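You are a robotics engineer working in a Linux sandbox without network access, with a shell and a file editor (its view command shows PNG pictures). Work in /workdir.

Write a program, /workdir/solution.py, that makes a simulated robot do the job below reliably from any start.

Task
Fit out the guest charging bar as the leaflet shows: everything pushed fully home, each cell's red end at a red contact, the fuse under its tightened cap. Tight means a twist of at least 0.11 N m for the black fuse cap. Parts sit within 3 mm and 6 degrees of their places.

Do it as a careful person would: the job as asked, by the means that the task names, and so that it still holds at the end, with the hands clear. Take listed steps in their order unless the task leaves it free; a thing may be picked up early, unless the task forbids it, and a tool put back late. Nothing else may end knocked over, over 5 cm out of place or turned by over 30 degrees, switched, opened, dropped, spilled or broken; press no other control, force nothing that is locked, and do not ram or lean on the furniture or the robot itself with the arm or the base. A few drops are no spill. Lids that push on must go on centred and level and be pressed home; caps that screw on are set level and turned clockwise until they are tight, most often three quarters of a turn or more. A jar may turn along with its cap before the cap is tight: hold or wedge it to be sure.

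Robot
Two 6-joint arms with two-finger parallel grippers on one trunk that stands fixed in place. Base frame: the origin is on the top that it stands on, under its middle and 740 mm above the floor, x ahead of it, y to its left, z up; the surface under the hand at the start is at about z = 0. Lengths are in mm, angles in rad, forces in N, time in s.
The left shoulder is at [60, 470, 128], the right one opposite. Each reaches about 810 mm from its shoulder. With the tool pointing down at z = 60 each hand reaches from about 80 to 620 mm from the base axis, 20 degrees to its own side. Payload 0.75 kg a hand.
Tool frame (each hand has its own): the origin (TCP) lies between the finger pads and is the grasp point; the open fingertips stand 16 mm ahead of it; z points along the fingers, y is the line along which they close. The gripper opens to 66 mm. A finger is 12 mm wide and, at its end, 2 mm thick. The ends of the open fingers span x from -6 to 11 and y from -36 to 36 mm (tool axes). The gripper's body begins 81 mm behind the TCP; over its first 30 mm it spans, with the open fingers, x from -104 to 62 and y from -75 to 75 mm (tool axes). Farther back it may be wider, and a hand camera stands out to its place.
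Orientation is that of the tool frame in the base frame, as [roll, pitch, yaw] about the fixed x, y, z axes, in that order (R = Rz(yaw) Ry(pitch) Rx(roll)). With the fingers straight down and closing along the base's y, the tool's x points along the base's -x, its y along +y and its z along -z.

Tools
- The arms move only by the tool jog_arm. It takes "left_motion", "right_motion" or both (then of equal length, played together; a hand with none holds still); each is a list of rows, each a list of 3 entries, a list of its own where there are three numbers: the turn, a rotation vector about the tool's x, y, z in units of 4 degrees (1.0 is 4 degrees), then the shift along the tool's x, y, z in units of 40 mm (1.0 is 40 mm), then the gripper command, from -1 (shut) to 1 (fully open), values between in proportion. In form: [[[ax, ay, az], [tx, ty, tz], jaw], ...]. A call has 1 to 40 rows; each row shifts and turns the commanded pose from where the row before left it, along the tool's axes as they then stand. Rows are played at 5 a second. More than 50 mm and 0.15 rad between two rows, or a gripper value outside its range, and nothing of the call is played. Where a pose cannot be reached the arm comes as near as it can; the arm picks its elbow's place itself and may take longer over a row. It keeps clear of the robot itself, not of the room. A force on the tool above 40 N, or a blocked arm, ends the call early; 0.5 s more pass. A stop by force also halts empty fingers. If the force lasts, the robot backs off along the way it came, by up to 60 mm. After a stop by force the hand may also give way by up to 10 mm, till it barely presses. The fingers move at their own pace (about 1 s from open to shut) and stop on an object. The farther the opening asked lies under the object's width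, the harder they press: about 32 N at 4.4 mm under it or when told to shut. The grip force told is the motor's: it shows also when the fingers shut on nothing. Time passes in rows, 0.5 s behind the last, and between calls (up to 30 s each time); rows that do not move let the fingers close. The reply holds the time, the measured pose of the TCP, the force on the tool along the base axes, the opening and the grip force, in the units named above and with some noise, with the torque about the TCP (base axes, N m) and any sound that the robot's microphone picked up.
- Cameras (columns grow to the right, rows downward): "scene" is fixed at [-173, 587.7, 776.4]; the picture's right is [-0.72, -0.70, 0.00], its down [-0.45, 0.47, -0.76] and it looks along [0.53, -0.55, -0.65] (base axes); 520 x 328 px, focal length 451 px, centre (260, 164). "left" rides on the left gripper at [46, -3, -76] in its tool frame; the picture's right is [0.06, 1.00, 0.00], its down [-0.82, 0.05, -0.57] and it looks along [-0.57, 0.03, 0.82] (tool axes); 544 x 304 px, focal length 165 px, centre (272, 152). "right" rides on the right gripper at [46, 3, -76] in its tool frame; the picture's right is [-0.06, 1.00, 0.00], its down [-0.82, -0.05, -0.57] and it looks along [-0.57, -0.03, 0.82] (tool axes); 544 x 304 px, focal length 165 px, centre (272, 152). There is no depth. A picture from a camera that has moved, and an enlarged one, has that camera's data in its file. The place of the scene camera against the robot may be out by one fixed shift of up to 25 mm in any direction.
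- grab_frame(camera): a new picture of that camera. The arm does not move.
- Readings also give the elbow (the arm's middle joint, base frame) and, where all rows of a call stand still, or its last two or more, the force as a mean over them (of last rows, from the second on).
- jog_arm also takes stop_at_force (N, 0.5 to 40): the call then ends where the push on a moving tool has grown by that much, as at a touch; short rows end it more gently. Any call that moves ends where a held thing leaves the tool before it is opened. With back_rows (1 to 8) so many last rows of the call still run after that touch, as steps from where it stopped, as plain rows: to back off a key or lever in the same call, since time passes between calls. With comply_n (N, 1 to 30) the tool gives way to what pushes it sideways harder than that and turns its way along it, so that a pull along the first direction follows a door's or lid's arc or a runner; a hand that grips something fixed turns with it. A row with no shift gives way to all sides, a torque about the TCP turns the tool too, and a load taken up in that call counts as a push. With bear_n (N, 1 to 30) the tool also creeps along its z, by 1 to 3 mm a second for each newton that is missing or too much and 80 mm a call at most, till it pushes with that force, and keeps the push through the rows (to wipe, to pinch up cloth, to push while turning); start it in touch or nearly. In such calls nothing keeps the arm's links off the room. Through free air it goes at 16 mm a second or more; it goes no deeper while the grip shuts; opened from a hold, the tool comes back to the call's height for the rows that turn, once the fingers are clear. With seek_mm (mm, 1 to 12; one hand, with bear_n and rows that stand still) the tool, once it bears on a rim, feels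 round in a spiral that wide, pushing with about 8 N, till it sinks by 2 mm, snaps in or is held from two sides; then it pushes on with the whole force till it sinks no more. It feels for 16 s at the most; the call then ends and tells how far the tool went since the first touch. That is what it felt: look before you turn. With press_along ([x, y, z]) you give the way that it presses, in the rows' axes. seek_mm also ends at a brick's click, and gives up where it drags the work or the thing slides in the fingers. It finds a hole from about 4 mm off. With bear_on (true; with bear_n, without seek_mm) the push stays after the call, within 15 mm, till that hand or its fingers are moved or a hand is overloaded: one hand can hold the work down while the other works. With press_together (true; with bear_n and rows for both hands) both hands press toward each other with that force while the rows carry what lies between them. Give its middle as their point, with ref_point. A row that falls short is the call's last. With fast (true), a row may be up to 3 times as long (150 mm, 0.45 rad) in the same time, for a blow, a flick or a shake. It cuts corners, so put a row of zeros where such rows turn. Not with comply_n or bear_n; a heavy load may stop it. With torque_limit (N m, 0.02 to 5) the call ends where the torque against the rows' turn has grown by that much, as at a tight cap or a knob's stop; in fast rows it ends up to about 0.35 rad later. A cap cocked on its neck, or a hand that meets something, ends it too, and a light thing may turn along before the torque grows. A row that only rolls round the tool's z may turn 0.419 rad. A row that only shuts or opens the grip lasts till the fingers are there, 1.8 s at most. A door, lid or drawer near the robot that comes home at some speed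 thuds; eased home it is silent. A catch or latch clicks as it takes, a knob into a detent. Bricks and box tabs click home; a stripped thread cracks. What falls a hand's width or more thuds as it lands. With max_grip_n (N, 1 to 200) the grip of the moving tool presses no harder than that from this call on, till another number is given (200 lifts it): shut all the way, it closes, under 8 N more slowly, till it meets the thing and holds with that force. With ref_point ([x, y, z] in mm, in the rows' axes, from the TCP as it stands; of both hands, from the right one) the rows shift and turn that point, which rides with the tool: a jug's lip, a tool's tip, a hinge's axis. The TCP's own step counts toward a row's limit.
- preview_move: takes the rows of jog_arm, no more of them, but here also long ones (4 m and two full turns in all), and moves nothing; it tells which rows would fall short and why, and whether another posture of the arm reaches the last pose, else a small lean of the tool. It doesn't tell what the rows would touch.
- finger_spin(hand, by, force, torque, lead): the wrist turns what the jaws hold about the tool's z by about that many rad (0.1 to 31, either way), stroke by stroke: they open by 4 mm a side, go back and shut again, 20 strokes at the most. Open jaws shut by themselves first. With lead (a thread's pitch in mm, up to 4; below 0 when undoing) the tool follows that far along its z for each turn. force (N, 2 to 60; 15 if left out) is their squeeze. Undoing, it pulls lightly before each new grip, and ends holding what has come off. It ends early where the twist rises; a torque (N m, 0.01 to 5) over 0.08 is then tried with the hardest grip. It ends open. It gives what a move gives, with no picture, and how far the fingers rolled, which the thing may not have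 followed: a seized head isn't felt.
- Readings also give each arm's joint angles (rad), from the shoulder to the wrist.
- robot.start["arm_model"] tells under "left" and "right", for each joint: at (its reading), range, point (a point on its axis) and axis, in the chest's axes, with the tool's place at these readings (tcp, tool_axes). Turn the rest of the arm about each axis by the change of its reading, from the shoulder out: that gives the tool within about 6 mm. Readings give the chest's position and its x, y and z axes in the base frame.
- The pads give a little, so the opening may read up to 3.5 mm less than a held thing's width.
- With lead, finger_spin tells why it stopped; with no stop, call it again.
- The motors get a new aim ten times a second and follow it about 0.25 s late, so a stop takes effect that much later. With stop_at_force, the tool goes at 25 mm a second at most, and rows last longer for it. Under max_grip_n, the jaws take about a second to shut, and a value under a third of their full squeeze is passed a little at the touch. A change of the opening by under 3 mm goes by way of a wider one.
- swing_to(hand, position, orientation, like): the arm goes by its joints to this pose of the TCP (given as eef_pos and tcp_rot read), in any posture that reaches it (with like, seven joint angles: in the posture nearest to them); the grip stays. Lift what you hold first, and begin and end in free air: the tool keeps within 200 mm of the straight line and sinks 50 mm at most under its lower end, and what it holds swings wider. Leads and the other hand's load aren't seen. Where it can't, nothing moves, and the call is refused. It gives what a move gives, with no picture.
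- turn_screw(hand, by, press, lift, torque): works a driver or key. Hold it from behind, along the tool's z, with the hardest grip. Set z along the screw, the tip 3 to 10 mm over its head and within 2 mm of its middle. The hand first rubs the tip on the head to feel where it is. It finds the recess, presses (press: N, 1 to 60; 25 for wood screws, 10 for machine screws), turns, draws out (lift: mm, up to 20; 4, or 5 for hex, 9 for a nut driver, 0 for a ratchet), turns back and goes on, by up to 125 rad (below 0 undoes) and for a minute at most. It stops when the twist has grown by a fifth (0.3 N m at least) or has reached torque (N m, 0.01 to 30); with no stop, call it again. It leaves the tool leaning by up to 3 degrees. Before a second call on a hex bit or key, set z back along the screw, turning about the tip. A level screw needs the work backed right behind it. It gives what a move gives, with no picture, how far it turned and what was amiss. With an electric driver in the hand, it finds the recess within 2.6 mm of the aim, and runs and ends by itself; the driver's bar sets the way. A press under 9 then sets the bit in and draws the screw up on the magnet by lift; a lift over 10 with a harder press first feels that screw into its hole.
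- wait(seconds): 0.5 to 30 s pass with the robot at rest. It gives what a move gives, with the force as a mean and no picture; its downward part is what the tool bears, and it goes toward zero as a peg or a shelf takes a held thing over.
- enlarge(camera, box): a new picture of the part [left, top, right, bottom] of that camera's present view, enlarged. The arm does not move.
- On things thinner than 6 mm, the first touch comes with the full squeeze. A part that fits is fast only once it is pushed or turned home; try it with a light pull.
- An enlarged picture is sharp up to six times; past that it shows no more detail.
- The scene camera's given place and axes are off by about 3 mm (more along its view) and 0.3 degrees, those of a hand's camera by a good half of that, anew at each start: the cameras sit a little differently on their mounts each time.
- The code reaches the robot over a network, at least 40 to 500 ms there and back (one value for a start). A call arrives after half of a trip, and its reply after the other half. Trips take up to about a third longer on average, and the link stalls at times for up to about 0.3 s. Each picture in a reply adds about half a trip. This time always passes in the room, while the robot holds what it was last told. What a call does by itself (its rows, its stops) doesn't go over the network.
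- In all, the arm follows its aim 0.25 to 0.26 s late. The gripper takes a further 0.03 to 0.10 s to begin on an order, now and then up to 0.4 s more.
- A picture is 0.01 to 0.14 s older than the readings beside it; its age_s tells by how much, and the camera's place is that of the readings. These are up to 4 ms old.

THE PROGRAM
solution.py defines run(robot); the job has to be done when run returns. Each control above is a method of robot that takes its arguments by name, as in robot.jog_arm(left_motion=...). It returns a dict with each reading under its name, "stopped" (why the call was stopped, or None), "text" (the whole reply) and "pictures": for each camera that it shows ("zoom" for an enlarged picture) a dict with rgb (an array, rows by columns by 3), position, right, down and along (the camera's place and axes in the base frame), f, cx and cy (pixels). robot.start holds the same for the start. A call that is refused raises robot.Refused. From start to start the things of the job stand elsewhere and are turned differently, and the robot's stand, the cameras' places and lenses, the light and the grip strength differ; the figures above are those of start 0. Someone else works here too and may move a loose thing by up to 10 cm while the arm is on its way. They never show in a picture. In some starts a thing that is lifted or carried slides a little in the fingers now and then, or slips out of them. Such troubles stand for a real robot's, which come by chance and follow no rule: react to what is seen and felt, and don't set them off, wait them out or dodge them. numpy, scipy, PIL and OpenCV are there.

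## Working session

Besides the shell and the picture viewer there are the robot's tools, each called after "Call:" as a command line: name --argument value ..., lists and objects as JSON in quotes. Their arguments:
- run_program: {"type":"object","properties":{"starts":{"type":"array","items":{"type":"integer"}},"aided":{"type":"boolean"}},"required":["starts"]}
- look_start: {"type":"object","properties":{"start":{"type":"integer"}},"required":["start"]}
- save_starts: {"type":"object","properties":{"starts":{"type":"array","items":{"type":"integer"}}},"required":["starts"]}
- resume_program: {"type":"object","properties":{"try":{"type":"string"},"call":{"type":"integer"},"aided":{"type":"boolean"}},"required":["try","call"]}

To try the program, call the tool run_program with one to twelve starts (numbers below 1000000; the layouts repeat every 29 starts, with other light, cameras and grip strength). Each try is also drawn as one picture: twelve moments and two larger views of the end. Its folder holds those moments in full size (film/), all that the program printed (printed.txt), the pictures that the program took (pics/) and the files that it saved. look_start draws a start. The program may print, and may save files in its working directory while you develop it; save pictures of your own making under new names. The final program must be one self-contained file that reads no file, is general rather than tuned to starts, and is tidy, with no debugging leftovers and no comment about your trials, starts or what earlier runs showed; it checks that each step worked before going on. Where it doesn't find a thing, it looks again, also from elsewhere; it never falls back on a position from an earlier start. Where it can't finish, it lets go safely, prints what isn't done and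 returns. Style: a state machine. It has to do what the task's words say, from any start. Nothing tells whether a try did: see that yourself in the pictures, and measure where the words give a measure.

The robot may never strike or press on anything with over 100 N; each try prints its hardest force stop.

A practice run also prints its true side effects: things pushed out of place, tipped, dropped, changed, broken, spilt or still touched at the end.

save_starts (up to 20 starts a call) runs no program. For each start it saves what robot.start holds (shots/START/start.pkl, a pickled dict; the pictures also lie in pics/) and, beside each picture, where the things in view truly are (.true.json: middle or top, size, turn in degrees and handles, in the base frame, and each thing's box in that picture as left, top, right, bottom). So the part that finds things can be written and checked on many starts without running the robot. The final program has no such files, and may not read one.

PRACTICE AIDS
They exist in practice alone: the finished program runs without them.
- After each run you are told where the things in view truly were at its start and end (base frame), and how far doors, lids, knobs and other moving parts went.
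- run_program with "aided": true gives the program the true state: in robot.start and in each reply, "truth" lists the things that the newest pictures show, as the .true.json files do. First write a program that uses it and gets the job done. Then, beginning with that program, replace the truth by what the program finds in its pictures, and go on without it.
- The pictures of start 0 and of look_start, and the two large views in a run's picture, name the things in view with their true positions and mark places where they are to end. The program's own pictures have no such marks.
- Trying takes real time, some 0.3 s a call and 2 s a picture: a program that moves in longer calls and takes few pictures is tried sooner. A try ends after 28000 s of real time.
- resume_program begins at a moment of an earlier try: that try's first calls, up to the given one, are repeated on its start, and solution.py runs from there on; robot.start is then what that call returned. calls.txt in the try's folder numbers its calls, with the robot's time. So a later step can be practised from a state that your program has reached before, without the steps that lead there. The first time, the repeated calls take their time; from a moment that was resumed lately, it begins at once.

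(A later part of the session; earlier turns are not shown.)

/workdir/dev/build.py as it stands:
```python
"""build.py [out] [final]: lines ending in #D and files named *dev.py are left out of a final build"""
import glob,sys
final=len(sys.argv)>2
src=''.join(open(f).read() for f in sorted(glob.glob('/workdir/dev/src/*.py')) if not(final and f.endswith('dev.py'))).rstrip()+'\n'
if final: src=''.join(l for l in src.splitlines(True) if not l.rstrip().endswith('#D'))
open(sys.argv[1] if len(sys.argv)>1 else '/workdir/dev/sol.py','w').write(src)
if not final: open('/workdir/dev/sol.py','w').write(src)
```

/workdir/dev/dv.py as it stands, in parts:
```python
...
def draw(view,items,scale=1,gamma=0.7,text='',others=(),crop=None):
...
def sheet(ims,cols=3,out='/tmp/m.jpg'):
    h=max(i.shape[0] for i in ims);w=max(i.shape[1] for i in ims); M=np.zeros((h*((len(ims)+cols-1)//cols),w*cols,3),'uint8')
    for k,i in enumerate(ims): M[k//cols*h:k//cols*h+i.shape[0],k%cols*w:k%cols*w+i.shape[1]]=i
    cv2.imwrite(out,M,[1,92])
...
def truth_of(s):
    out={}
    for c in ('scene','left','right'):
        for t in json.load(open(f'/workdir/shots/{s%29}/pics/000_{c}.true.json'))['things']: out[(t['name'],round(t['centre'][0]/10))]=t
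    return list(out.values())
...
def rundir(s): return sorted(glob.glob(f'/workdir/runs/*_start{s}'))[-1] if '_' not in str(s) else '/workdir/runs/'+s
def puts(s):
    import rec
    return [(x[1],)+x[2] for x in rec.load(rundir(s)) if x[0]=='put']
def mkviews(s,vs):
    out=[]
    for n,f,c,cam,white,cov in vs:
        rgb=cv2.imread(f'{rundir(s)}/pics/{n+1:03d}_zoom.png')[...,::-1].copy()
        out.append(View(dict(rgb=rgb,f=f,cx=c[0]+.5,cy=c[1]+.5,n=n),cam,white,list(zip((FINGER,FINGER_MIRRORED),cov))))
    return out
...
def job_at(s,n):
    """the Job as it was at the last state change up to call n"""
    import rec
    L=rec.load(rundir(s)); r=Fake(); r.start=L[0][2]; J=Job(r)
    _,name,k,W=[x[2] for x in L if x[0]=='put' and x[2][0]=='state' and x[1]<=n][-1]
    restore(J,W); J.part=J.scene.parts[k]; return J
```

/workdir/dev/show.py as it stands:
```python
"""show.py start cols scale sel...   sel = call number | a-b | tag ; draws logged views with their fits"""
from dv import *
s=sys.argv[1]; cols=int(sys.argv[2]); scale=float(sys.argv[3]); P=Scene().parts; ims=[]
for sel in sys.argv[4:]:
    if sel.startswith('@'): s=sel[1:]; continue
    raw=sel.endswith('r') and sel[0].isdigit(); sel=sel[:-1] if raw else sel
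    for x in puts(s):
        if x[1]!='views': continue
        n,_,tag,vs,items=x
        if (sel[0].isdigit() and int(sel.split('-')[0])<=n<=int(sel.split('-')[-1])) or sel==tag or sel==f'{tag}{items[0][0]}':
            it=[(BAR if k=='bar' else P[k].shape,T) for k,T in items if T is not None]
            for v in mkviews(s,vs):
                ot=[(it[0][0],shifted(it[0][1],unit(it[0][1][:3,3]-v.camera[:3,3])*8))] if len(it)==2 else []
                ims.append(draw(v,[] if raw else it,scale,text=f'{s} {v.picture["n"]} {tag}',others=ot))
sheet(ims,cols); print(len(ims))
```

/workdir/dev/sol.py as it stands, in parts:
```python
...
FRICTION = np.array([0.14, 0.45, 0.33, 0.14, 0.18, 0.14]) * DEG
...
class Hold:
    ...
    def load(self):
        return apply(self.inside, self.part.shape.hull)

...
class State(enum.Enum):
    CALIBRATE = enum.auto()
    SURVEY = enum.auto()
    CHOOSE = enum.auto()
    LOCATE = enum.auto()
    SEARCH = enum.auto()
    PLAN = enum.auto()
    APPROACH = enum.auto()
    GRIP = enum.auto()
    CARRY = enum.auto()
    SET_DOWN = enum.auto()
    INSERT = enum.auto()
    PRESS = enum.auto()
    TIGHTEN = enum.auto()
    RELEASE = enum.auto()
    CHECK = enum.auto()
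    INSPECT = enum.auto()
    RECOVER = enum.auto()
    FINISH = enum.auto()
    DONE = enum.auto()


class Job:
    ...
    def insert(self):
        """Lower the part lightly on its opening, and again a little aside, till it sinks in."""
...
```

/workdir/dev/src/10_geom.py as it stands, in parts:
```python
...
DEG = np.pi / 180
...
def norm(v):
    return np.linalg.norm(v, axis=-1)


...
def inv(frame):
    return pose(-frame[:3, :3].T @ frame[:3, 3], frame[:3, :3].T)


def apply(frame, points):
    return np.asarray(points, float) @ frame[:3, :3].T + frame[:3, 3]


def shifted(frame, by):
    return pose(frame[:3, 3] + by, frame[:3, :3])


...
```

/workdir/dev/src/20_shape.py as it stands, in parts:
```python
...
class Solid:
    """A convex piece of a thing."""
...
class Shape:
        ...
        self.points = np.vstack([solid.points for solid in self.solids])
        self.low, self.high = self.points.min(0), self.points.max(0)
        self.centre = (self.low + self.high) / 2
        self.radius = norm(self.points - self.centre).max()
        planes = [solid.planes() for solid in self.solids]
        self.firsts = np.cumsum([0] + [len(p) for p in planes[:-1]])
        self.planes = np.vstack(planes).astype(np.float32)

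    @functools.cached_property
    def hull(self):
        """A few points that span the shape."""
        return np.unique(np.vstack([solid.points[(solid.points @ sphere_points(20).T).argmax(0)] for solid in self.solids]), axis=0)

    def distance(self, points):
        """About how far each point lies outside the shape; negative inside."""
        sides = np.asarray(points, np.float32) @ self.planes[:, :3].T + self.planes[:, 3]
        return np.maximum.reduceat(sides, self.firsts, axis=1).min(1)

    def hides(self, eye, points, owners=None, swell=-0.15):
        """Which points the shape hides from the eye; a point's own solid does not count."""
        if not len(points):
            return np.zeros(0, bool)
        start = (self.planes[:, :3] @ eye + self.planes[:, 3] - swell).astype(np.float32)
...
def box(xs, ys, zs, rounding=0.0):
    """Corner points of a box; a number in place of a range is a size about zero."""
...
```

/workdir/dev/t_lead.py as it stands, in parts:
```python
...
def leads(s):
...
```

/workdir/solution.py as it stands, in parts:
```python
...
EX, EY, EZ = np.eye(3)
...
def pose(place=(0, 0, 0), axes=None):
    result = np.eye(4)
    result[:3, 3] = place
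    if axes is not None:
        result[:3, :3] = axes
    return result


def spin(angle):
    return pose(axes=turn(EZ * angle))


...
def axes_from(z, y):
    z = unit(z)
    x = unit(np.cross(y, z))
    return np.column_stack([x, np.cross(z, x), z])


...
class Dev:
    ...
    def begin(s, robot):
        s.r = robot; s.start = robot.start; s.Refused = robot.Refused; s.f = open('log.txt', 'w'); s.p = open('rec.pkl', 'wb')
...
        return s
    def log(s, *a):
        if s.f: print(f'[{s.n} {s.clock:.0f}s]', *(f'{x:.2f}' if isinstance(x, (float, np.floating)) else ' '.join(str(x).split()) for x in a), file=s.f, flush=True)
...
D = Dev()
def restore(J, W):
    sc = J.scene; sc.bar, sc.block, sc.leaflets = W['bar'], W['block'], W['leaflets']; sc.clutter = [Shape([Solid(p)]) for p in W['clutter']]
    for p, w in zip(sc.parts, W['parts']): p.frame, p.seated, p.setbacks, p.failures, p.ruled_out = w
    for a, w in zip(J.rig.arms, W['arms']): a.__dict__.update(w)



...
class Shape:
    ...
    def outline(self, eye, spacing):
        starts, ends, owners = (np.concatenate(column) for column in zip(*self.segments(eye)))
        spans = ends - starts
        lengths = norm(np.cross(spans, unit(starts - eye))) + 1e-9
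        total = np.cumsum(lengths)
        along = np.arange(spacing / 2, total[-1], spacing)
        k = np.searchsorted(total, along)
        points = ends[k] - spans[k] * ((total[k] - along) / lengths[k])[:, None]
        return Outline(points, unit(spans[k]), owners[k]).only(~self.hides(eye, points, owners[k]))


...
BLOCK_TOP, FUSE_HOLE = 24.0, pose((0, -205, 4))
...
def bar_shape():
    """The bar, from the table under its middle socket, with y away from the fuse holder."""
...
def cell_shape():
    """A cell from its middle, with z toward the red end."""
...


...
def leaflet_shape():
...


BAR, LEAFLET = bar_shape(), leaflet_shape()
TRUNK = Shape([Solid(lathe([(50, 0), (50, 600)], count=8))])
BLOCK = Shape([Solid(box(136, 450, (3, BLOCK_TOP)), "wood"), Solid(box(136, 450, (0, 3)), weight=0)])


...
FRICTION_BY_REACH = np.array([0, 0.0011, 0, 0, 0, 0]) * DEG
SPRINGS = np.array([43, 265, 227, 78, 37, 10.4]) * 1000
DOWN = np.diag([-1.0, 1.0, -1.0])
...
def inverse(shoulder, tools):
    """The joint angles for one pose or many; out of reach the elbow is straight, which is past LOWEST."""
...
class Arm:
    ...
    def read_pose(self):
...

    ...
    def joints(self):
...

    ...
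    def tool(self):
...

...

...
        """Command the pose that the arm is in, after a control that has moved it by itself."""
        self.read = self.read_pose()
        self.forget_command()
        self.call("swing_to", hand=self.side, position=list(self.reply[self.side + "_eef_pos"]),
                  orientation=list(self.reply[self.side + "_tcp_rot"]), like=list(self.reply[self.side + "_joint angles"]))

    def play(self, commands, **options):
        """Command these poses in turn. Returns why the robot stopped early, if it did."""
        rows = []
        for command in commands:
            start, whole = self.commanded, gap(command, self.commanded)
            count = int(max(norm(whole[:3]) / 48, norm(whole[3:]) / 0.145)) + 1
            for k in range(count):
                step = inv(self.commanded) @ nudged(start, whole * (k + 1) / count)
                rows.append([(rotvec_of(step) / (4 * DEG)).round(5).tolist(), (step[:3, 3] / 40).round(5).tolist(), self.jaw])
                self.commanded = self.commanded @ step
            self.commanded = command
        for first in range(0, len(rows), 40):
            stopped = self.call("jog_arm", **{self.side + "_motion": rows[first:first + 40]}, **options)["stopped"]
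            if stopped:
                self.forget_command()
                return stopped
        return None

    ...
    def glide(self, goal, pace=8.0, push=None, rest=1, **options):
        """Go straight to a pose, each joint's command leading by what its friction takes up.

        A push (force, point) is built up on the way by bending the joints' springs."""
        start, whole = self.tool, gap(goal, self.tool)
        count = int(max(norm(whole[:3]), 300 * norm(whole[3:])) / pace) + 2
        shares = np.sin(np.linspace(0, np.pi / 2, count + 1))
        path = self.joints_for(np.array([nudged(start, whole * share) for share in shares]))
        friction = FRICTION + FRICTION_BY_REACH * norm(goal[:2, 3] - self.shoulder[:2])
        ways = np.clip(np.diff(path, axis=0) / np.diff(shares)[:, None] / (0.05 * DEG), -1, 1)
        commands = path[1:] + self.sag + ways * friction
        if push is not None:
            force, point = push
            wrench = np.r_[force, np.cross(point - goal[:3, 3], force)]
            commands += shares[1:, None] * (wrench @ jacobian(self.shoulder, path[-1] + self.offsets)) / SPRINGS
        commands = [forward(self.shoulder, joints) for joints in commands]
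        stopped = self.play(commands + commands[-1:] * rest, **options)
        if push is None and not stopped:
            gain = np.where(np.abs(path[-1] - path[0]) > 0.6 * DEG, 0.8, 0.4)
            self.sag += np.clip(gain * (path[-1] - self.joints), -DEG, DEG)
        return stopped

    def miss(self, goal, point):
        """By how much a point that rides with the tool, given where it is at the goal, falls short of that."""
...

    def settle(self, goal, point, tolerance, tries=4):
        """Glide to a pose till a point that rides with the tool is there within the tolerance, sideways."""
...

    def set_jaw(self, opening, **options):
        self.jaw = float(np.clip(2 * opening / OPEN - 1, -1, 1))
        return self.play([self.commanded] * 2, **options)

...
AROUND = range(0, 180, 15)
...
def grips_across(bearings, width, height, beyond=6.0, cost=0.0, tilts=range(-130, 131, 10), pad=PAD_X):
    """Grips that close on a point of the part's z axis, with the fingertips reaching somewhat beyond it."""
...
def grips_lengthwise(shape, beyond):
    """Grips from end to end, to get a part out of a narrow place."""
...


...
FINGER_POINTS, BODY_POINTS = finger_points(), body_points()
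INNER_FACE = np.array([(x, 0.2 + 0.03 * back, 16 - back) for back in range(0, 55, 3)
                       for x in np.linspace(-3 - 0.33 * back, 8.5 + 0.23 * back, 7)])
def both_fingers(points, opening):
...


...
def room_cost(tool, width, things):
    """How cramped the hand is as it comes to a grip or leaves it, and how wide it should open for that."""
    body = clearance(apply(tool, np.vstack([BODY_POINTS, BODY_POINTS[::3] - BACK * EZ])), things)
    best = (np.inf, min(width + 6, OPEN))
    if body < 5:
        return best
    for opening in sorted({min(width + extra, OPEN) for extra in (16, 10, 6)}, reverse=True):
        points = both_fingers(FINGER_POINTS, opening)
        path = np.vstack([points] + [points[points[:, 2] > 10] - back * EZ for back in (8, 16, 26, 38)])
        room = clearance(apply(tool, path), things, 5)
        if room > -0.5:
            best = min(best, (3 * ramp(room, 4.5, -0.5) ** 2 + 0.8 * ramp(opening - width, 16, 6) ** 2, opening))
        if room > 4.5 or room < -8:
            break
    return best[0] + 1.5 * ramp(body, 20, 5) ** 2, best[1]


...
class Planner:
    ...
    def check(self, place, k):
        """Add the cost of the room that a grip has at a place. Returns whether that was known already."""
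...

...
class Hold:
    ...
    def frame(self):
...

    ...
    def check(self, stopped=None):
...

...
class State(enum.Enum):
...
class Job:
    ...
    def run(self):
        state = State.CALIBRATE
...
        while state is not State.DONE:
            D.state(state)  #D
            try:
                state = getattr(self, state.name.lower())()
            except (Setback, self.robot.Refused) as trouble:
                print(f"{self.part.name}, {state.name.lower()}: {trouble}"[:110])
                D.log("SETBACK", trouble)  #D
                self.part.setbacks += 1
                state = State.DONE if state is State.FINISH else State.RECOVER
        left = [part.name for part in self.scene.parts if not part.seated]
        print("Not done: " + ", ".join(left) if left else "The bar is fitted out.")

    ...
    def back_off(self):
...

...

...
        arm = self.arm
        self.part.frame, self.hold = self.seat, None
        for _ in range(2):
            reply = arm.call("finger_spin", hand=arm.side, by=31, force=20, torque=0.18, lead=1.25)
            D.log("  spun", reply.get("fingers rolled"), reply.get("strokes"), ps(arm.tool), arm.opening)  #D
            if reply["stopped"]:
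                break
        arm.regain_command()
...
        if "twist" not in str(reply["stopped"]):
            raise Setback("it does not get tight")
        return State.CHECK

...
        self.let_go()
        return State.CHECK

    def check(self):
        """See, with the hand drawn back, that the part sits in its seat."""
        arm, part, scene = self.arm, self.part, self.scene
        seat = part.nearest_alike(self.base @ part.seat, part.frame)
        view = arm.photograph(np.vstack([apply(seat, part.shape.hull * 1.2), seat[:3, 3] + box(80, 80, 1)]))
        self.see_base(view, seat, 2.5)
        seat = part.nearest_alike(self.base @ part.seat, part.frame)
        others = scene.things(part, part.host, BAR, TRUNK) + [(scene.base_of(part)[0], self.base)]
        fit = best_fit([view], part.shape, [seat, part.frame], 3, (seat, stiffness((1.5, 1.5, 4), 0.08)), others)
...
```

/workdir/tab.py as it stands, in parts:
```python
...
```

```bash
cd /workdir/dev; python3 show.py 5 2 1 264 267-269; grep -E "peck|check|HEARD|opening|leg|SETBACK|press|eased" ../runs/017_start5/log.txt | awk -F'[][ ]' '$2>350 && $2<450' | cut -c1-170; python3 ../tab.py 2>/dev/null | head -0; python3 - <<'EOF'
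from dv import *
for s in range(29):
    T=truth_of(s); fan=[t for t in T if 'fan' in t['name']]
    f=np.array(fan[0]['centre']) if fan else None
    print(s,' | '.join(f"{(np.array(t['centre'])-f*[1,1,0]+[38,75,0]).round(0)} {t.get('turn',t.get('yaw'))} {t.get('tilt')}" for t in T if 'purple' in t['name']) if fan else 'nofan')
EOF
```

```text
[353 840s] leg right w 14.40 tilt 105.00 tool [ 493.3 -125.9 45.3 -174.5 14.9 -81.3] goal [ 294.4 -21.8 73.2 90. 15. -179.9] True
[361 855s] opening 20.50 of 14.40 miss [0.03 0.13 1.07]
[362 856s] SETBACK the fingers did not close on it as planned
[367 862s] leg right w 14.40 tilt -90.00 tool [ 492.7 -128.2 45. 179.3 0. 96.9] goal [ 294.4 -21.8 73.2 90. 15. -179.9] True
[375 880s] opening 20.50 of 14.40 miss [0.82 0.31 0.64]
[376 881s] SETBACK the fingers did not close on it as planned
[381 887s] leg right w 50.15 tilt -180.00 tool [ 489.4 -126.9 46. -180. -7.6 6.9] goal [ 169.9 -229.9 7.2 90. 0. -60. ] False
[392 910s] opening 49.30 of 50.15 miss [-1.26 0.09 2.52]
[403 933s] leg right w 14.40 tilt 90.00 tool [ 168.2 -230.2 19.2 172.5 0. 29.5] goal [ 294.4 -21.8 73.2 90. 15. -179.9] True
[414 956s] opening 13.00 of 14.40 miss [ 1.87 -3.91 -1.83]
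[423 971s] peck [0. 0.] [-0.13 -0.26 13.87] [0.49 0.92 4.35] IN [2.4, 4.6, 8.3]
[425 973s] HEARD snap
[425 973s] press 5 [0.46 0.59 0.52] [-1.3 -0. 0. ] [-1.1, -2.4, 4.4]
[426 974s] press 10 [0.46 0.59 0.12] [-1.3 -0. 0. ] [-3.8, -6.5, 4.4]
[427 976s] eased [0.44 0.67 0.5 ] [-7.1, -11.0, -7.6]
[430 979s] check [-0. -0.6 1.8 -1.2 -0. 0.2] 0.58 126.19 0.83 snapped True
[434 985s] leg right w 14.40 tilt 90.00 tool [ 451.9 -108.9 46. 173.5 0. 89.2] goal [ 269.4 -21.8 73.2 90. -45. -179.9] True
[442 1000s] opening 13.10 of 14.40 miss [-0.33 0.46 1.61]
[449 1014s] peck [0. 0.] [-0.39 0.4 15.11] [-0.04 0.36 6.93] IN [-0.3, 1.0, 5.4]
0 [  11. -145.   35.] -90.0 4 | [  49. -145.   35.] 90.0 4
1 [  11. -145.   35.] -90.0 4 | [  51. -162.   35.] -90.0 78
2 [  17. -186.   33.] -76.0 81 | [  82. -145.    7.] 89.0 178
3 [  12. -145.   35.] -90.0 4 | [  50. -145.   35.] 90.0 4
4 [  11. -145.   35.] -90.0 4 | [  49. -145.   35.] 90.0 4
5 [   7. -145.   35.] -91.0 4 | [  45. -163.   35.] 97.0 11
6 [  11. -145.   35.] -90.0 4 | [  50. -183.   33.] -90.0 13
7 [  30. -186.   31.] -98.0 142 | [  50. -145.   35.] 90.0 4
8 [  12. -145.   35.] -90.0 4 | [  50. -145.   35.] 90.0 4
9 [  12. -145.   35.] -90.0 4 | [  50. -145.   35.] 90.0 4
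10 [  12. -145.   35.] -90.0 4 | [  50. -145.   35.] 90.0 4
11 [  12. -145.   35.] -90.0 4 | [  50. -145.   35.] 90.0 4
12 [  11. -145.   35.] -90.0 4 | [  49. -145.   35.] 90.0 4
13 [   9. -144.   35.] -91.0 4 | [  47. -145.   35.] 89.0 4
14 [  12. -145.   35.] -90.0 4 | [  50. -145.   35.] 90.0 4
15 [  12. -164.   35.] 83.0 21 | [  49. -145.   35.] 90.0 4
16 [  12. -145.   35.] -90.0 4 | [  50. -145.   35.] 90.0 4
17 [  11. -145.   35.] -90.0 4 | [  49. -145.   35.] 90.0 4
18 [  12. -145.   35.] -90.0 4 | [  50. -145.   35.] 90.0 4
19 [  12. -145.   35.] -90.0 4 | [  50. -145.   35.] 90.0 4
20 [  11. -145.   35.] -90.0 4 | [  49. -145.   35.] 90.0 4
21 [  11. -145.   35.] -90.0 4 | [  49. -145.   35.] 90.0 4
22 [  12. -145.   35.] -90.0 4 | [  50. -145.   35.] 90.0 4
23 [  11. -145.   35.] -90.0 4 | [  49. -145.   35.] 90.0 4
24 [  11. -145.   35.] -90.0 4 | [  49. -145.   35.] 90.0 4
25 [   5. -145.   35.] -91.0 4 | [  43. -146.   35.] 89.0 4
26 [  12. -145.   35.] -90.0 4 | [  50. -145.   35.] 90.0 4
27 [  12. -145.   35.] -90.0 4 | [  50. -145.   35.] 90.0 4
28 [  11. -145.   35.] -90.0 4 | [  49. -145.   35.] 90.0 4[ WARN:0@0.540] global loadsave.cpp:275 findDecoder imread_('/workdir/runs/017_start5/pics/268_zoom.png'): can't open/read file: check file path/integrity
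Traceback (most recent call last):
  File "/workdir/dev/show.py", line 12, in <module>
    for v in mkviews(s,vs):
             ~~~~~~~^^^^^^
  File "/workdir/dev/dv.py", line 80, in mkviews
    rgb=cv2.imread(f'{rundir(s)}/pics/{n+1:03d}_zoom.png')[...,::-1].copy()
        ~~~~~~~~~~~~~~~~~~~~~~~~~~~~~~~~~~~~~~~~~~~~~~~~~~^^^^^^^^^^
TypeError: 'NoneType' object is not subscriptable
```

View /tmp/m.jpg

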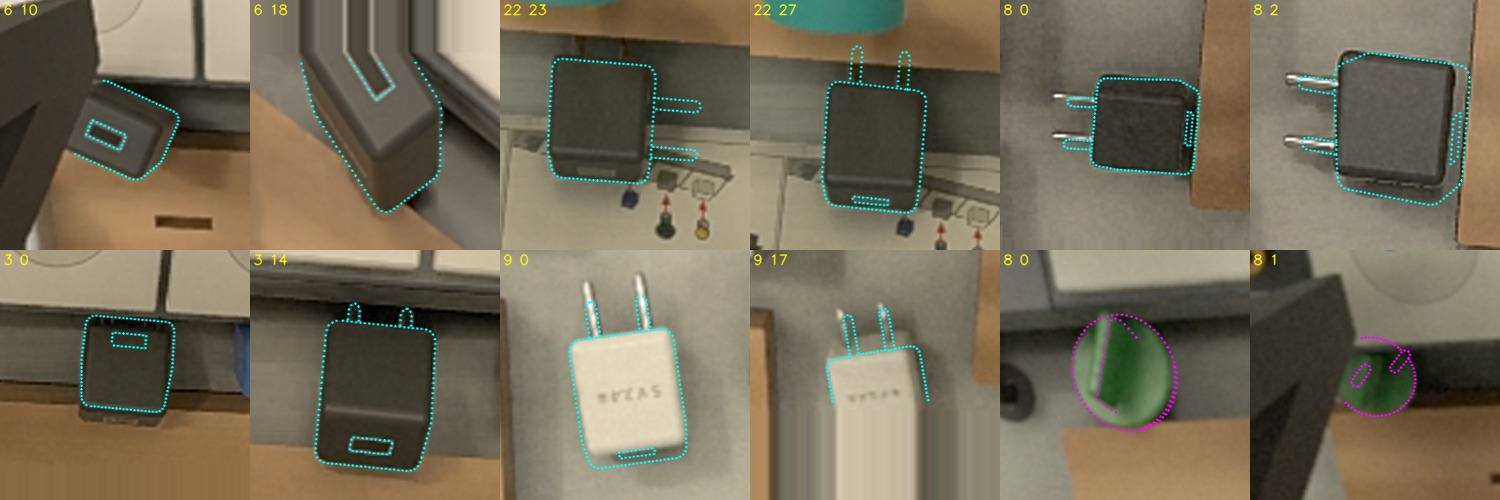

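```bash
cd /workdir/runs/017_start5; ls pics/*.png | sed 's/pics.//; s/_zoom.png//' | tr '\n' ' '; echo; grep enlarge calls.txt | wc -l
```

```text
000_left.png 000_right.png 000_scene.png 005 006 009 011 015 016 019 021 024 026 028 031 033 035 039 042 044 046 049 051 054 057 062 065 073 075 081 090 093 095 099 101 108 110 119 127 138 144 153 155 159 161 175 177 180 182 198 200 203 205 217 219 221 224 226 233 235 245 251 255 263 265 267 270 272 278 281 286 294 296 298 301 303 311 313 316 318 327 329 333 335 342 344 347 349 357 360 363 365 372 374 377 379 389 391 394 396 403 405 408 410 418 420 424 426 434 441 443 447 449 457 459 464 471 473 475 478 480 486 488 491 497 499 502 506 508 516 518 523 530 532 534 538 540 547 549 553 560 562 564 567 569 578 580 585 592 594 596 599 601 611 613 622 629 631 633 636 638 644 646 651 659 661 663 666 668 674 676 681 687 
170
```

```bash
cd /workdir/dev; python3 - <<'EOF'
s=open('dv.py').read()
s=s.replace('''    for n,f,c,cam,white,cov in vs:
        rgb=cv2.imread(f'{rundir(s)}/pics/{n+1:03d}_zoom.png')[...,::-1].copy()''','''    for n,f,c,cam,white,cov in vs:
        rgb=cv2.imread(picfiles(s)[n])[...,::-1].copy()''')
s=s.replace('def puts(s):','''@functools.cache
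def picfiles(s):
    import rec
    L=[x for x in rec.load(rundir(s)) if x[0]!='put']
    return dict(zip([k for k,x in enumerate(L) if x[0]=='enlarge'][::-1],sorted(glob.glob(rundir(s)+'/pics/*_zoom.png'),key=lambda f:-int(os.path.basename(f).split('_')[0]))))
@functools.cache
def puts(s):''')
open('dv.py','w').write(s)
EOF
python3 show.py 5 2 1 264 267-269
```

```text
4
```

View /tmp/m.jpg

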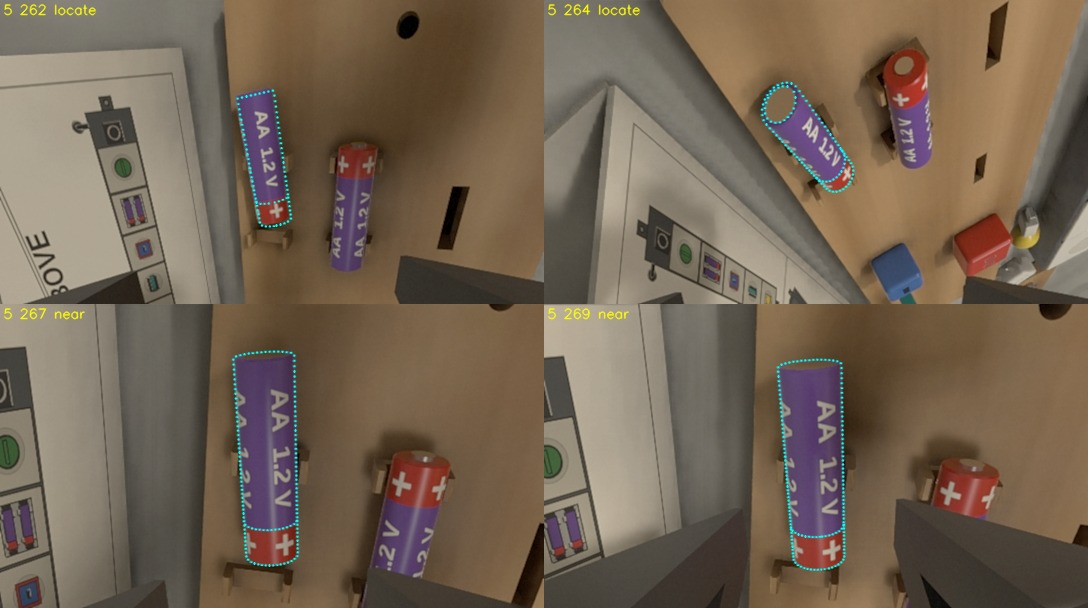

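```bash
cd /workdir/dev; cat > /tmp/t.py <<'EOF'
import sys; sys.path.insert(0,'/workdir/dev')
from dv import *
def cr(x0,y0): return [Solid(box((x0+a,x0+b),(y0+y-2.5,y0+y+2.5),(24,t))) for y in (-17,17) for a,b,t in ((7.7,10.4,34),(-10.4,-7.7,34),(-10.4,10.4,27.8))]
S=Shape(cr(12,-145)+cr(50,-145)); ims=[]
for s,ns in ((5,(434,437,439)),(25,(323,))):
  J=job_at(s,ns[0])
  for x in puts(s):
    if x[1]=='views' and x[0] in ns:
        T=x[4][0][1]; B=shifted(J.scene.block,T[:3,3]-apply(J.scene.block,(12 if s==5 else 50,-145,35))); print(apply(inv(J.scene.block),T[:3,3]))
        for v in mkviews(s,x[3]): ims.append(draw(v,[(S,B)],1.5*480/v.f*norm(v.camera[:3,3]-T[:3,3])/150,crop=400,others=[(J.scene.parts[4].shape,T)]))
sheet(ims,3)
EOF
python3 /tmp/t.py
```

```text
[  11.97 -145.06   35.65]
[  14.42 -145.31   35.37]
[  14.36 -145.12   35.18]
[  47.3  -145.29   36.45]
```

View /tmp/m.jpg

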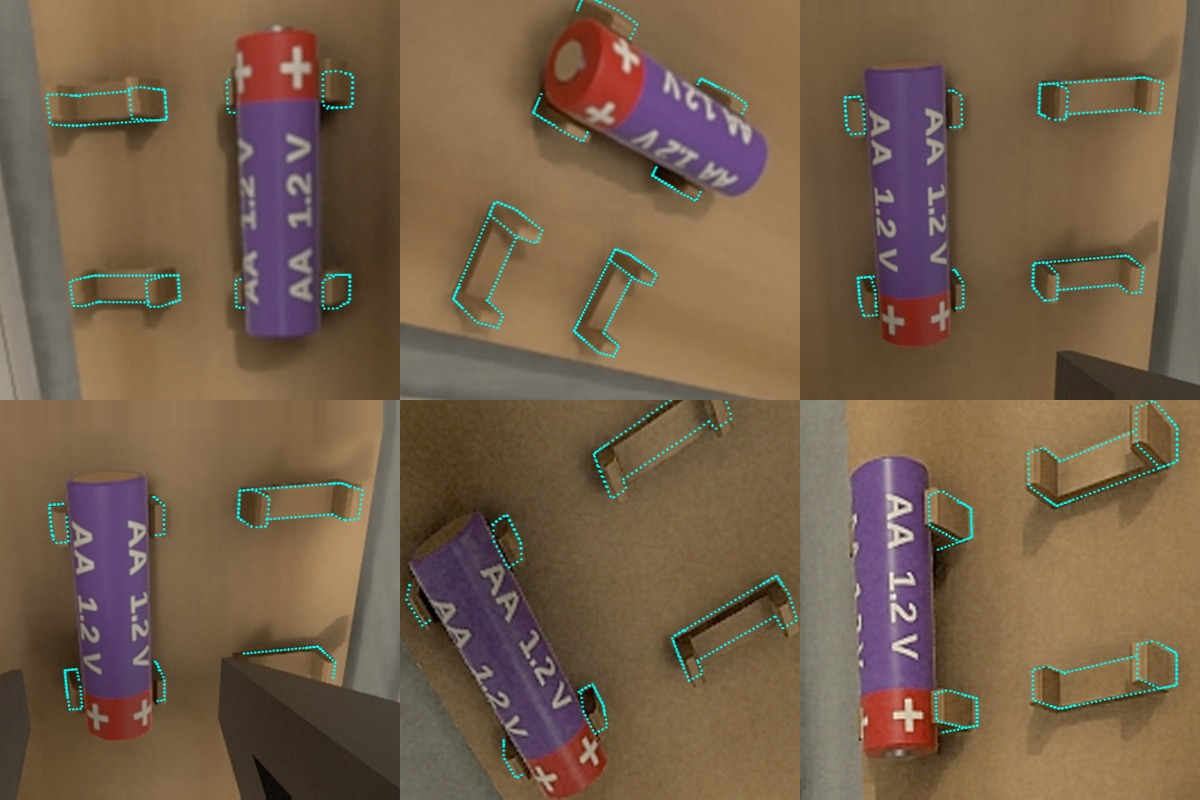

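```bash
cd /workdir/dev; cat > t_lead2.py <<'EOF'
from t_lead import *
OS=[leads(s) for s in sys.argv[1:]]
def ev(j,pf,qs,qf,q0,r,slope=0,fsl=0.0011):
    res=[];first=[]
    for O in OS:
      for h in ('left','right'):
        x=np.array([0,0.]); P=np.diag([0.4**2,pf**2]); big=True
        for o in O:
            if o['h']!=h: continue
            d=(o['q']-o['q0'])/DEG; size=min(np.abs(d[1:5]).max()/30,1)
            P=P+np.diag([(qs*size)**2+q0**2,(qf*size)**2])
            if np.abs(d).max()>25 or o['st'] in('SURVEY','LOCATE','CALIBRATE','SEARCH'): big=True; continue
            if o['st'] in ('PRESS','TIGHTEN') or len(o['c'])<=3 or o['F'][2]>9: continue
            last=(o['c'][-2]-o['c'][-3])[j]/DEG; s=np.sign(last)
            if abs(d[j])<0.08: big=False; continue
            s=np.sign(d[j]); fr=FRICTION[j]/DEG+(j==1)*(0.44+fsl*(o['reach']-400))
            H=np.array([1,s]); e=(o['c'][-1][j]-o['q'][j])/DEG-s*fr-slope*(o['reach']-400)-H@x
            K=P@H/(H@P@H+r*r); x=x+K*np.clip(e,-1,1); P=P-np.outer(K,H@P)
            if o['st'] in('GRIP','INSERT'): (first if big else res).append(e)
            big=False
    return np.mean(np.abs(res)).round(3),np.mean(np.abs(first)).round(3),len(res)
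for j in range(6):
    print(j,[ev(j,pf,0.4,qf,0.1,0.1)[:2] for pf,qf in ((0,0),(0.1,0),(0.3,0),(0.3,0.05),(0.3,0.15))].__repr__().replace('np.float64',''))
for j in (1,2,4):
  print(j,[ev(j,0.3,0.4,0.05,q0,0.1)[:2] for q0 in (0,0.03,0.06,0.1,0.2)].__repr__().replace('np.float64',''))
for sl in (0,-0.002,-0.004): print([ev(1,0.3,0.3,0.05,0.05,0.1,sl,f)[:2] for f in (0.0011,0.002,0.003)].__repr__().replace('np.float64',''))
EOF
python3 t_lead2.py 25 5 | tr -d '()'
```

```text
0 [0.118, 0.147, 0.101, 0.162, 0.101, 0.162, 0.103, 0.152, 0.105, 0.137]
1 [0.243, 0.617, 0.235, 0.61, 0.238, 0.603, 0.24, 0.588, 0.24, 0.577]
2 [0.206, 0.221, 0.208, 0.191, 0.208, 0.191, 0.219, 0.165, 0.23, 0.213]
3 [0.187, 0.37, 0.179, 0.367, 0.18, 0.365, 0.183, 0.34, 0.191, 0.332]
4 [0.224, 0.275, 0.215, 0.266, 0.215, 0.273, 0.227, 0.261, 0.235, 0.3]
5 [0.21, 0.365, 0.198, 0.379, 0.198, 0.38, 0.197, 0.388, 0.207, 0.373]
1 [0.23, 0.525, 0.232, 0.536, 0.236, 0.558, 0.24, 0.588, 0.247, 0.628]
2 [0.213, 0.178, 0.213, 0.176, 0.215, 0.172, 0.219, 0.165, 0.225, 0.175]
4 [0.221, 0.244, 0.222, 0.247, 0.224, 0.249, 0.227, 0.261, 0.234, 0.277]
[0.233, 0.542, 0.234, 0.578, 0.246, 0.617]
[0.229, 0.385, 0.229, 0.411, 0.239, 0.474]
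[0.226, 0.34, 0.226, 0.36, 0.235, 0.392]
```

```bash
cd /workdir/dev; cat > ed.py <<'EOF'
def sub(f,a,b,cnt=1):
    import glob
    f=glob.glob(f'/workdir/dev/src/{f}*')[0]; s=open(f).read(); assert a in s,(f,a); open(f,'w').write(s.replace(a,b,cnt))
def between(f,a,z,b):
    """replace from a up to (not including) z"""
    import glob
    f=glob.glob(f'/workdir/dev/src/{f}*')[0]; s=open(f).read(); i=s.index(a); j=s.index(z,i+1); open(f,'w').write(s[:i]+b+s[j:])
EOF
python3 - <<'EOF'
from ed import *
sub('20','np.arange(spacing / 2, total[-1], spacing)','np.arange(spacing / 2, lengths.sum() - 1e-6, spacing)')
sub('25','''BLOCK = Shape([Solid(box(136, 450, (3, BLOCK_TOP)), "wood"), Solid(box(136, 450, (0, 3)), weight=0)])
''','')
sub('25','''BAR, LEAFLET = bar_shape(), leaflet_shape()''','''def block_shape():
    """The block in which parts are kept, with the cradles for the cells."""
    cradles = [Solid(box((x + 7.65 * side, x + 10.4 * side), (y - 3, y + 3), (BLOCK_TOP, 35)), weight=0)
               for x, y, side in itertools.product((12, 50), (-162.3, -127.7), (-1, 1))]
    return Shape([Solid(box(136, 450, (3, BLOCK_TOP)), "wood"), Solid(box(136, 450, (0, 3)), weight=0)] + cradles)


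BAR, BLOCK, LEAFLET = bar_shape(), block_shape(), leaflet_shape()''')
sub('60','''    cell_grips = grips_across(AROUND, 14.4, 0, 4, tilts=(-120, -105, -90, -75, -60, 60, 75, 90, 105, 120)) \\
        + grips_lengthwise(cell_shape(), 3)''','''    cell_grips = grips_across(AROUND, 14.4, 0, 4, tilts=(-120, -105, -90, -75, -60, 60, 75, 90, 105, 120)) \\
        + [grip for along in (-16, -7, 7, 16) for grip in grips_across(AROUND, 14.4, along, 4, 0.5, (-90, 90))] \\
        + grips_lengthwise(cell_shape(), 3)''')
sub('70','''        path = np.vstack([points] + [points[points[:, 2] > 10] - back * EZ for back in (8, 16, 26, 38)])''',
'''        path = np.vstack([points, both_fingers(FINGER_TIP, width + 2), both_fingers(FINGER_TIP, (width + opening) / 2)]
                         + [both_fingers(FINGER_TIP, opening) - back * EZ for back in (8, 16, 26, 38)])''')
sub('60','''INNER_FACE =''','''FINGER_TIP = FINGER_POINTS[FINGER_POINTS[:, 2] > 10]
INNER_FACE =''')
sub('40','''SPRINGS =''','''DROOP_BY_REACH = np.array([0, 0.0035, 0, 0, 0, 0]) * DEG
SPRINGS =''')
sub('40','''        friction = FRICTION + FRICTION_BY_REACH * norm(goal[:2, 3] - self.shoulder[:2])
''','''        reach = norm(goal[:2, 3] - self.shoulder[:2])
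''')
sub('40','path[1:] + self.sag + ways * friction','path[1:] + self.sag - DROOP_BY_REACH * (reach - 290) + ways * (FRICTION + FRICTION_BY_REACH * reach)')
sub('40','''    def set_jaw(''','''    def roll(self, angle, **options):
        """Turn the hand about its own axis."""
        count = int(abs(angle) / 0.14) + 1
        return self.play([self.commanded @ spin(angle * k / count) for k in [*range(1, count + 1), count]], **options)

    @property
    def twist(self):
        """The torque against the hand's clockwise roll, in N m."""
        return -float(self.read[:3, 2] @ self.reply[self.side + "_ft_torque"])

    def set_jaw(''')
between('80','    def tighten(self):','    def release(self):','''    def tighten(self):
        """Run the cap down in strokes with a grip light enough to slip, then twist it tight with a firm one."""
        arm, part = self.arm, self.part
        part.frame, self.hold = self.seat, None
        for _ in range(7):
            arm.set_jaw(35)
            arm.roll(-2.7 - arm.joints[5])
            D.log("  back", arm.twist, arm.joints[5], (inverse(arm.shoulder, arm.commanded) - arm.joints)[5] / DEG)  #D
            over = pose(apply(part.frame, 28 * EZ), axes_from(-part.frame[:3, 2], arm.tool[:3, 1]))
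            arm.settle(over, over[:3, 3], 0.7, 3)
            arm.set_jaw(0, max_grip_n=12)
            arm.glide(shifted(arm.tool, -1.5 * EZ), 3, (-2 * EZ, over[:3, 3]))
            D.log("  shut", arm.miss(over, over[:3, 3]), arm.opening, arm.twist, arm.reply[arm.side + "_grip_force"], arm.reply[arm.side + "_force"])  #D
            stopped = arm.roll(5.1, torque_limit=0.07)
            D.log("  stroke", arm.miss(over, over[:3, 3]), arm.joints[5], arm.twist, (inverse(arm.shoulder, arm.commanded) - arm.joints)[5] / DEG, arm.reply[arm.side + "_force"])  #D
            if stopped:
                break
        arm.set_jaw(0, max_grip_n=200)
        for k in range(60):
            arm.roll(0.01 if k < 40 else 0.05)
            D.log("  twist", arm.twist, round(arm.joints[5] / DEG, 2), (inverse(arm.shoulder, arm.commanded) - arm.joints)[5] / DEG, arm.reply[arm.side + "_grip_force"], arm.opening)  #D
        arm.set_jaw(36)
        self.back_off()
        self.check()
        return State.FINISH

''')
between('40','    def regain_command(self):','    def play(self','')
sub('80','''        state = D.resume(self) if hasattr(Dev, "resume") else state  #D
''','''        state = D.resume(self, state)  #D
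''')
sub('12','''        pickle.dump(('start', {}, robot.start), s.p)
        return s
''','''        s.old = None
        if robot.start['clock'] > 1:
            import sys, glob; sys.path.insert(0, '/workdir/dev'); import rec
            for d in sorted(glob.glob('/workdir/runs/*/rec.pkl'))[::-1]:
                L = rec.load(d[:-8]); k = [k for k, x in enumerate(L) if x[0] not in ('put', 'start') and all(x[2].get(h + '_eef_pos') == robot.start[h + '_eef_pos'] for h in ('left', 'right'))]
                if k: break
            s.start = L[0][2]; s.old = [x[2] for x in L[k[-1]:] if x[0] == 'put' and x[2][0] == 'state' and x[2][1] in ('LOCATE', 'INSPECT', 'SURVEY', 'FINISH')][0]; s.log('resumed', d, s.old[1:3])
        pickle.dump(('start', {}, s.start), s.p)
        return s
    def resume(s, J, state):
        if s.old is None: return state
        restore(J, s.old[3]); J.part = J.scene.parts[s.old[2]]; J.part.setbacks = 0; J.surveys = 1
        for a in J.rig.arms: a.reply = s.r.start; a.read = a.read_pose()
        return State.CHOOSE
''')
EOF
python3 build.py /workdir/solution.py; sed -n '140,160p' ../runs/017_start25/calls.txt | tr '\n' ';'
```

```text
140 263.9 s enlarge;141 265.7 s jog_arm;142 267.1 s jog_arm;143 336.8 s finger_spin;144 362.5 s finger_spin;145 363.4 s swing_to;146 365.1 s jog_arm;147 368.0 s jog_arm;148 369.6 s jog_arm;149 369.9 s enlarge;150 372.7 s jog_arm;151 373.1 s enlarge;152 377.0 s jog_arm;153 383.8 s jog_arm;154 384.0 s enlarge;155 386.4 s jog_arm;156 386.6 s enlarge;157 388.7 s jog_arm;158 390.5 s jog_arm;159 391.8 s jog_arm;160 393.4 s jog_arm;
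```

Call:
resume_program --try "017_start25" --call 147

```text
start 25: the program crashed; ended at 368 s after 0 calls; force stops 0; side effects: none; picture: runs/018_start25/film.png
truly, at the start (base frame, mm): ceramic fuse middle [415.0, -193.0, 20.0], turned 89.0 degrees; white usb charger middle [396.0, 202.0, 35.0], turned 89.0 degrees; black usb charger middle [394.0, 127.0, 35.0], turned 89.0 degrees; red travel adaptor middle [392.0, 52.0, 29.0], turned 89.0 degrees; silver battery charger middle [389.0, -38.0, 34.0], turned 89.0 degrees; green blanking plug middle [498.0, -314.0, 19.0], turned 131.0 degrees; yellow night light middle [359.0, 280.0, 30.0], turned -130.0 degrees; teal mini fan middle [461.0, 86.0, 55.0], turned 89.0 degrees; blue flat-pin charger middle [409.0, -253.0, 23.0], turned 167.0 degrees; purple cell middle [428.0, -134.0, 35.0], turned -91.0 degrees; purple cell middle [466.0, -135.0, 35.0], turned 89.0 degrees; black fuse cap middle [314.0, -286.0, 13.0], turned -35.0 degrees; plug block middle [421.0, 12.0, 18.0], turned -91.0 degrees; charging bar leaflet middle [623.0, -11.0, 133.0], turned -92.0 degrees; thumb screw middle [318.0, 363.0, 19.0], turned 90.0 degrees; thumb screw middle [362.0, 363.0, 19.0], turned 90.0 degrees
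truly, at the end (base frame, mm): ceramic fuse middle [280.0, -222.0, 45.0], turned -60.0 degrees; white usb charger middle [395.0, 202.0, 35.0], turned 88.0 degrees; black usb charger middle [393.0, 127.0, 35.0], turned 88.0 degrees; red travel adaptor middle [391.0, 52.0, 29.0], turned 88.0 degrees; silver battery charger middle [389.0, -38.0, 34.0], turned 88.0 degrees; green blanking plug middle [498.0, -314.0, 19.0], turned 131.0 degrees; yellow night light middle [359.0, 280.0, 30.0], turned -130.0 degrees; teal mini fan middle [460.0, 85.0, 55.0], turned 88.0 degrees; blue flat-pin charger middle [409.0, -253.0, 23.0], turned 167.0 degrees; purple cell middle [428.0, -134.0, 35.0], turned -92.0 degrees; purple cell middle [466.0, -135.0, 35.0], turned 88.0 degrees; black fuse cap middle [280.0, -222.0, 57.0], turned -28.0 degrees; blue disc middle [290.0, -420.0, 16.0], turned -70.0 degrees; circuit board middle [316.0, 409.0, 24.0], turned -90.0 degrees; yellow disc middle [420.0, -420.0, 13.0], turned -70.0 degrees; thumb screw middle [318.0, 363.0, 19.0], turned 90.0 degrees
Traceback (most recent call last):
  File "solution.py", line 2142, in run
    robot = D.begin(robot); D.job = Job(robot); D.job.run(); return  #D
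  File "solution.py", line 120, in begin
    s.start = L[0][2]; s.old = [x[2] for x in L[k[-1]:] if x[0] == 'put' and x[2][0] == 'state' and x[2][1] in ('LOCATE', 'INSPECT', 'SURVEY', 'FINISH')][0]; s.log('resumed', d, s.old[1:3])
                                                ~^^^^
IndexError: list index out of range
```

```bash
cd /workdir/dev; python3 - <<'EOF'
from ed import *
between('12',"            for d in sorted(glob","        pickle.dump(('start', {}, s.start)",'''            d, n = open('/workdir/dev/resume.txt').read().split(); L = rec.load('/workdir/runs/' + d)
            s.start = L[0][2]; s.old = [x[2] for x in L if x[0] == 'put' and x[1] == int(n) and x[2][0] == 'state'][-1]; s.log('resumed', d, s.old[1:3])
''')
EOF
echo "017_start25 147" > resume.txt; python3 build.py /workdir/solution.py
```

```text
(no output)
```

Call:
resume_program --try "017_start25" --call 147

```text
start 25: the program ran to its end; ended at 590 s after 109 calls; force stops 0; side effects: none; picture: runs/019_start25/film.png
truly, at the start (base frame, mm): ceramic fuse middle [415.0, -193.0, 20.0], turned 89.0 degrees; white usb charger middle [396.0, 202.0, 35.0], turned 89.0 degrees; black usb charger middle [394.0, 127.0, 35.0], turned 89.0 degrees; red travel adaptor middle [392.0, 52.0, 29.0], turned 89.0 degrees; silver battery charger middle [389.0, -38.0, 34.0], turned 89.0 degrees; green blanking plug middle [498.0, -314.0, 19.0], turned 131.0 degrees; yellow night light middle [359.0, 280.0, 30.0], turned -130.0 degrees; teal mini fan middle [461.0, 86.0, 55.0], turned 89.0 degrees; blue flat-pin charger middle [409.0, -253.0, 23.0], turned 167.0 degrees; purple cell middle [428.0, -134.0, 35.0], turned -91.0 degrees; purple cell middle [466.0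, -135.0, 35.0], turned 89.0 degrees; black fuse cap middle [314.0, -286.0, 13.0], turned -35.0 degrees; plug block middle [421.0, 12.0, 18.0], turned -91.0 degrees; charging bar leaflet middle [623.0, -11.0, 133.0], turned -92.0 degrees; thumb screw middle [318.0, 363.0, 19.0], turned 90.0 degrees; thumb screw middle [362.0, 363.0, 19.0], turned 90.0 degrees
truly, at the end (base frame, mm): white usb charger middle [395.0, 202.0, 35.0], turned 88.0 degrees; black usb charger middle [393.0, 127.0, 35.0], turned 88.0 degrees; red travel adaptor middle [391.0, 52.0, 29.0], turned 88.0 degrees; silver battery charger middle [389.0, -38.0, 34.0], turned 88.0 degrees; green blanking plug middle [498.0, -314.0, 19.0], turned 131.0 degrees; teal mini fan middle [460.0, 85.0, 55.0], turned 88.0 degrees; blue flat-pin charger middle [409.0, -253.0, 23.0], turned 167.0 degrees; purple cell middle [428.0, -134.0, 35.0], turned -92.0 degrees; purple cell middle [466.0, -135.0, 35.0], turned 88.0 degrees; black fuse cap middle [280.0, -222.0, 53.0], turned -18.0 degrees; circuit board middle [316.0, 409.0, 24.0], turned -90.0 degrees; blue disc middle [290.0, -420.0, 16.0], turned -70.0 degrees; thumb screw middle [318.0, 363.0, 19.0], turned 90.0 degrees; yellow fuse middle [366.0, 409.0, 23.0], turned -90.0 degrees; winder foot middle [300.0, -590.0, 58.0], turned -90.0 degrees; small parts block middle [330.0, 395.0, 10.0], turned -90.0 degrees
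Not done: green blanking plug, silver battery charger, purple cell, purple cell, red travel adaptor, black USB charger, white USB charger, blue flat-pin charger, teal mini fan, yellow night light
```

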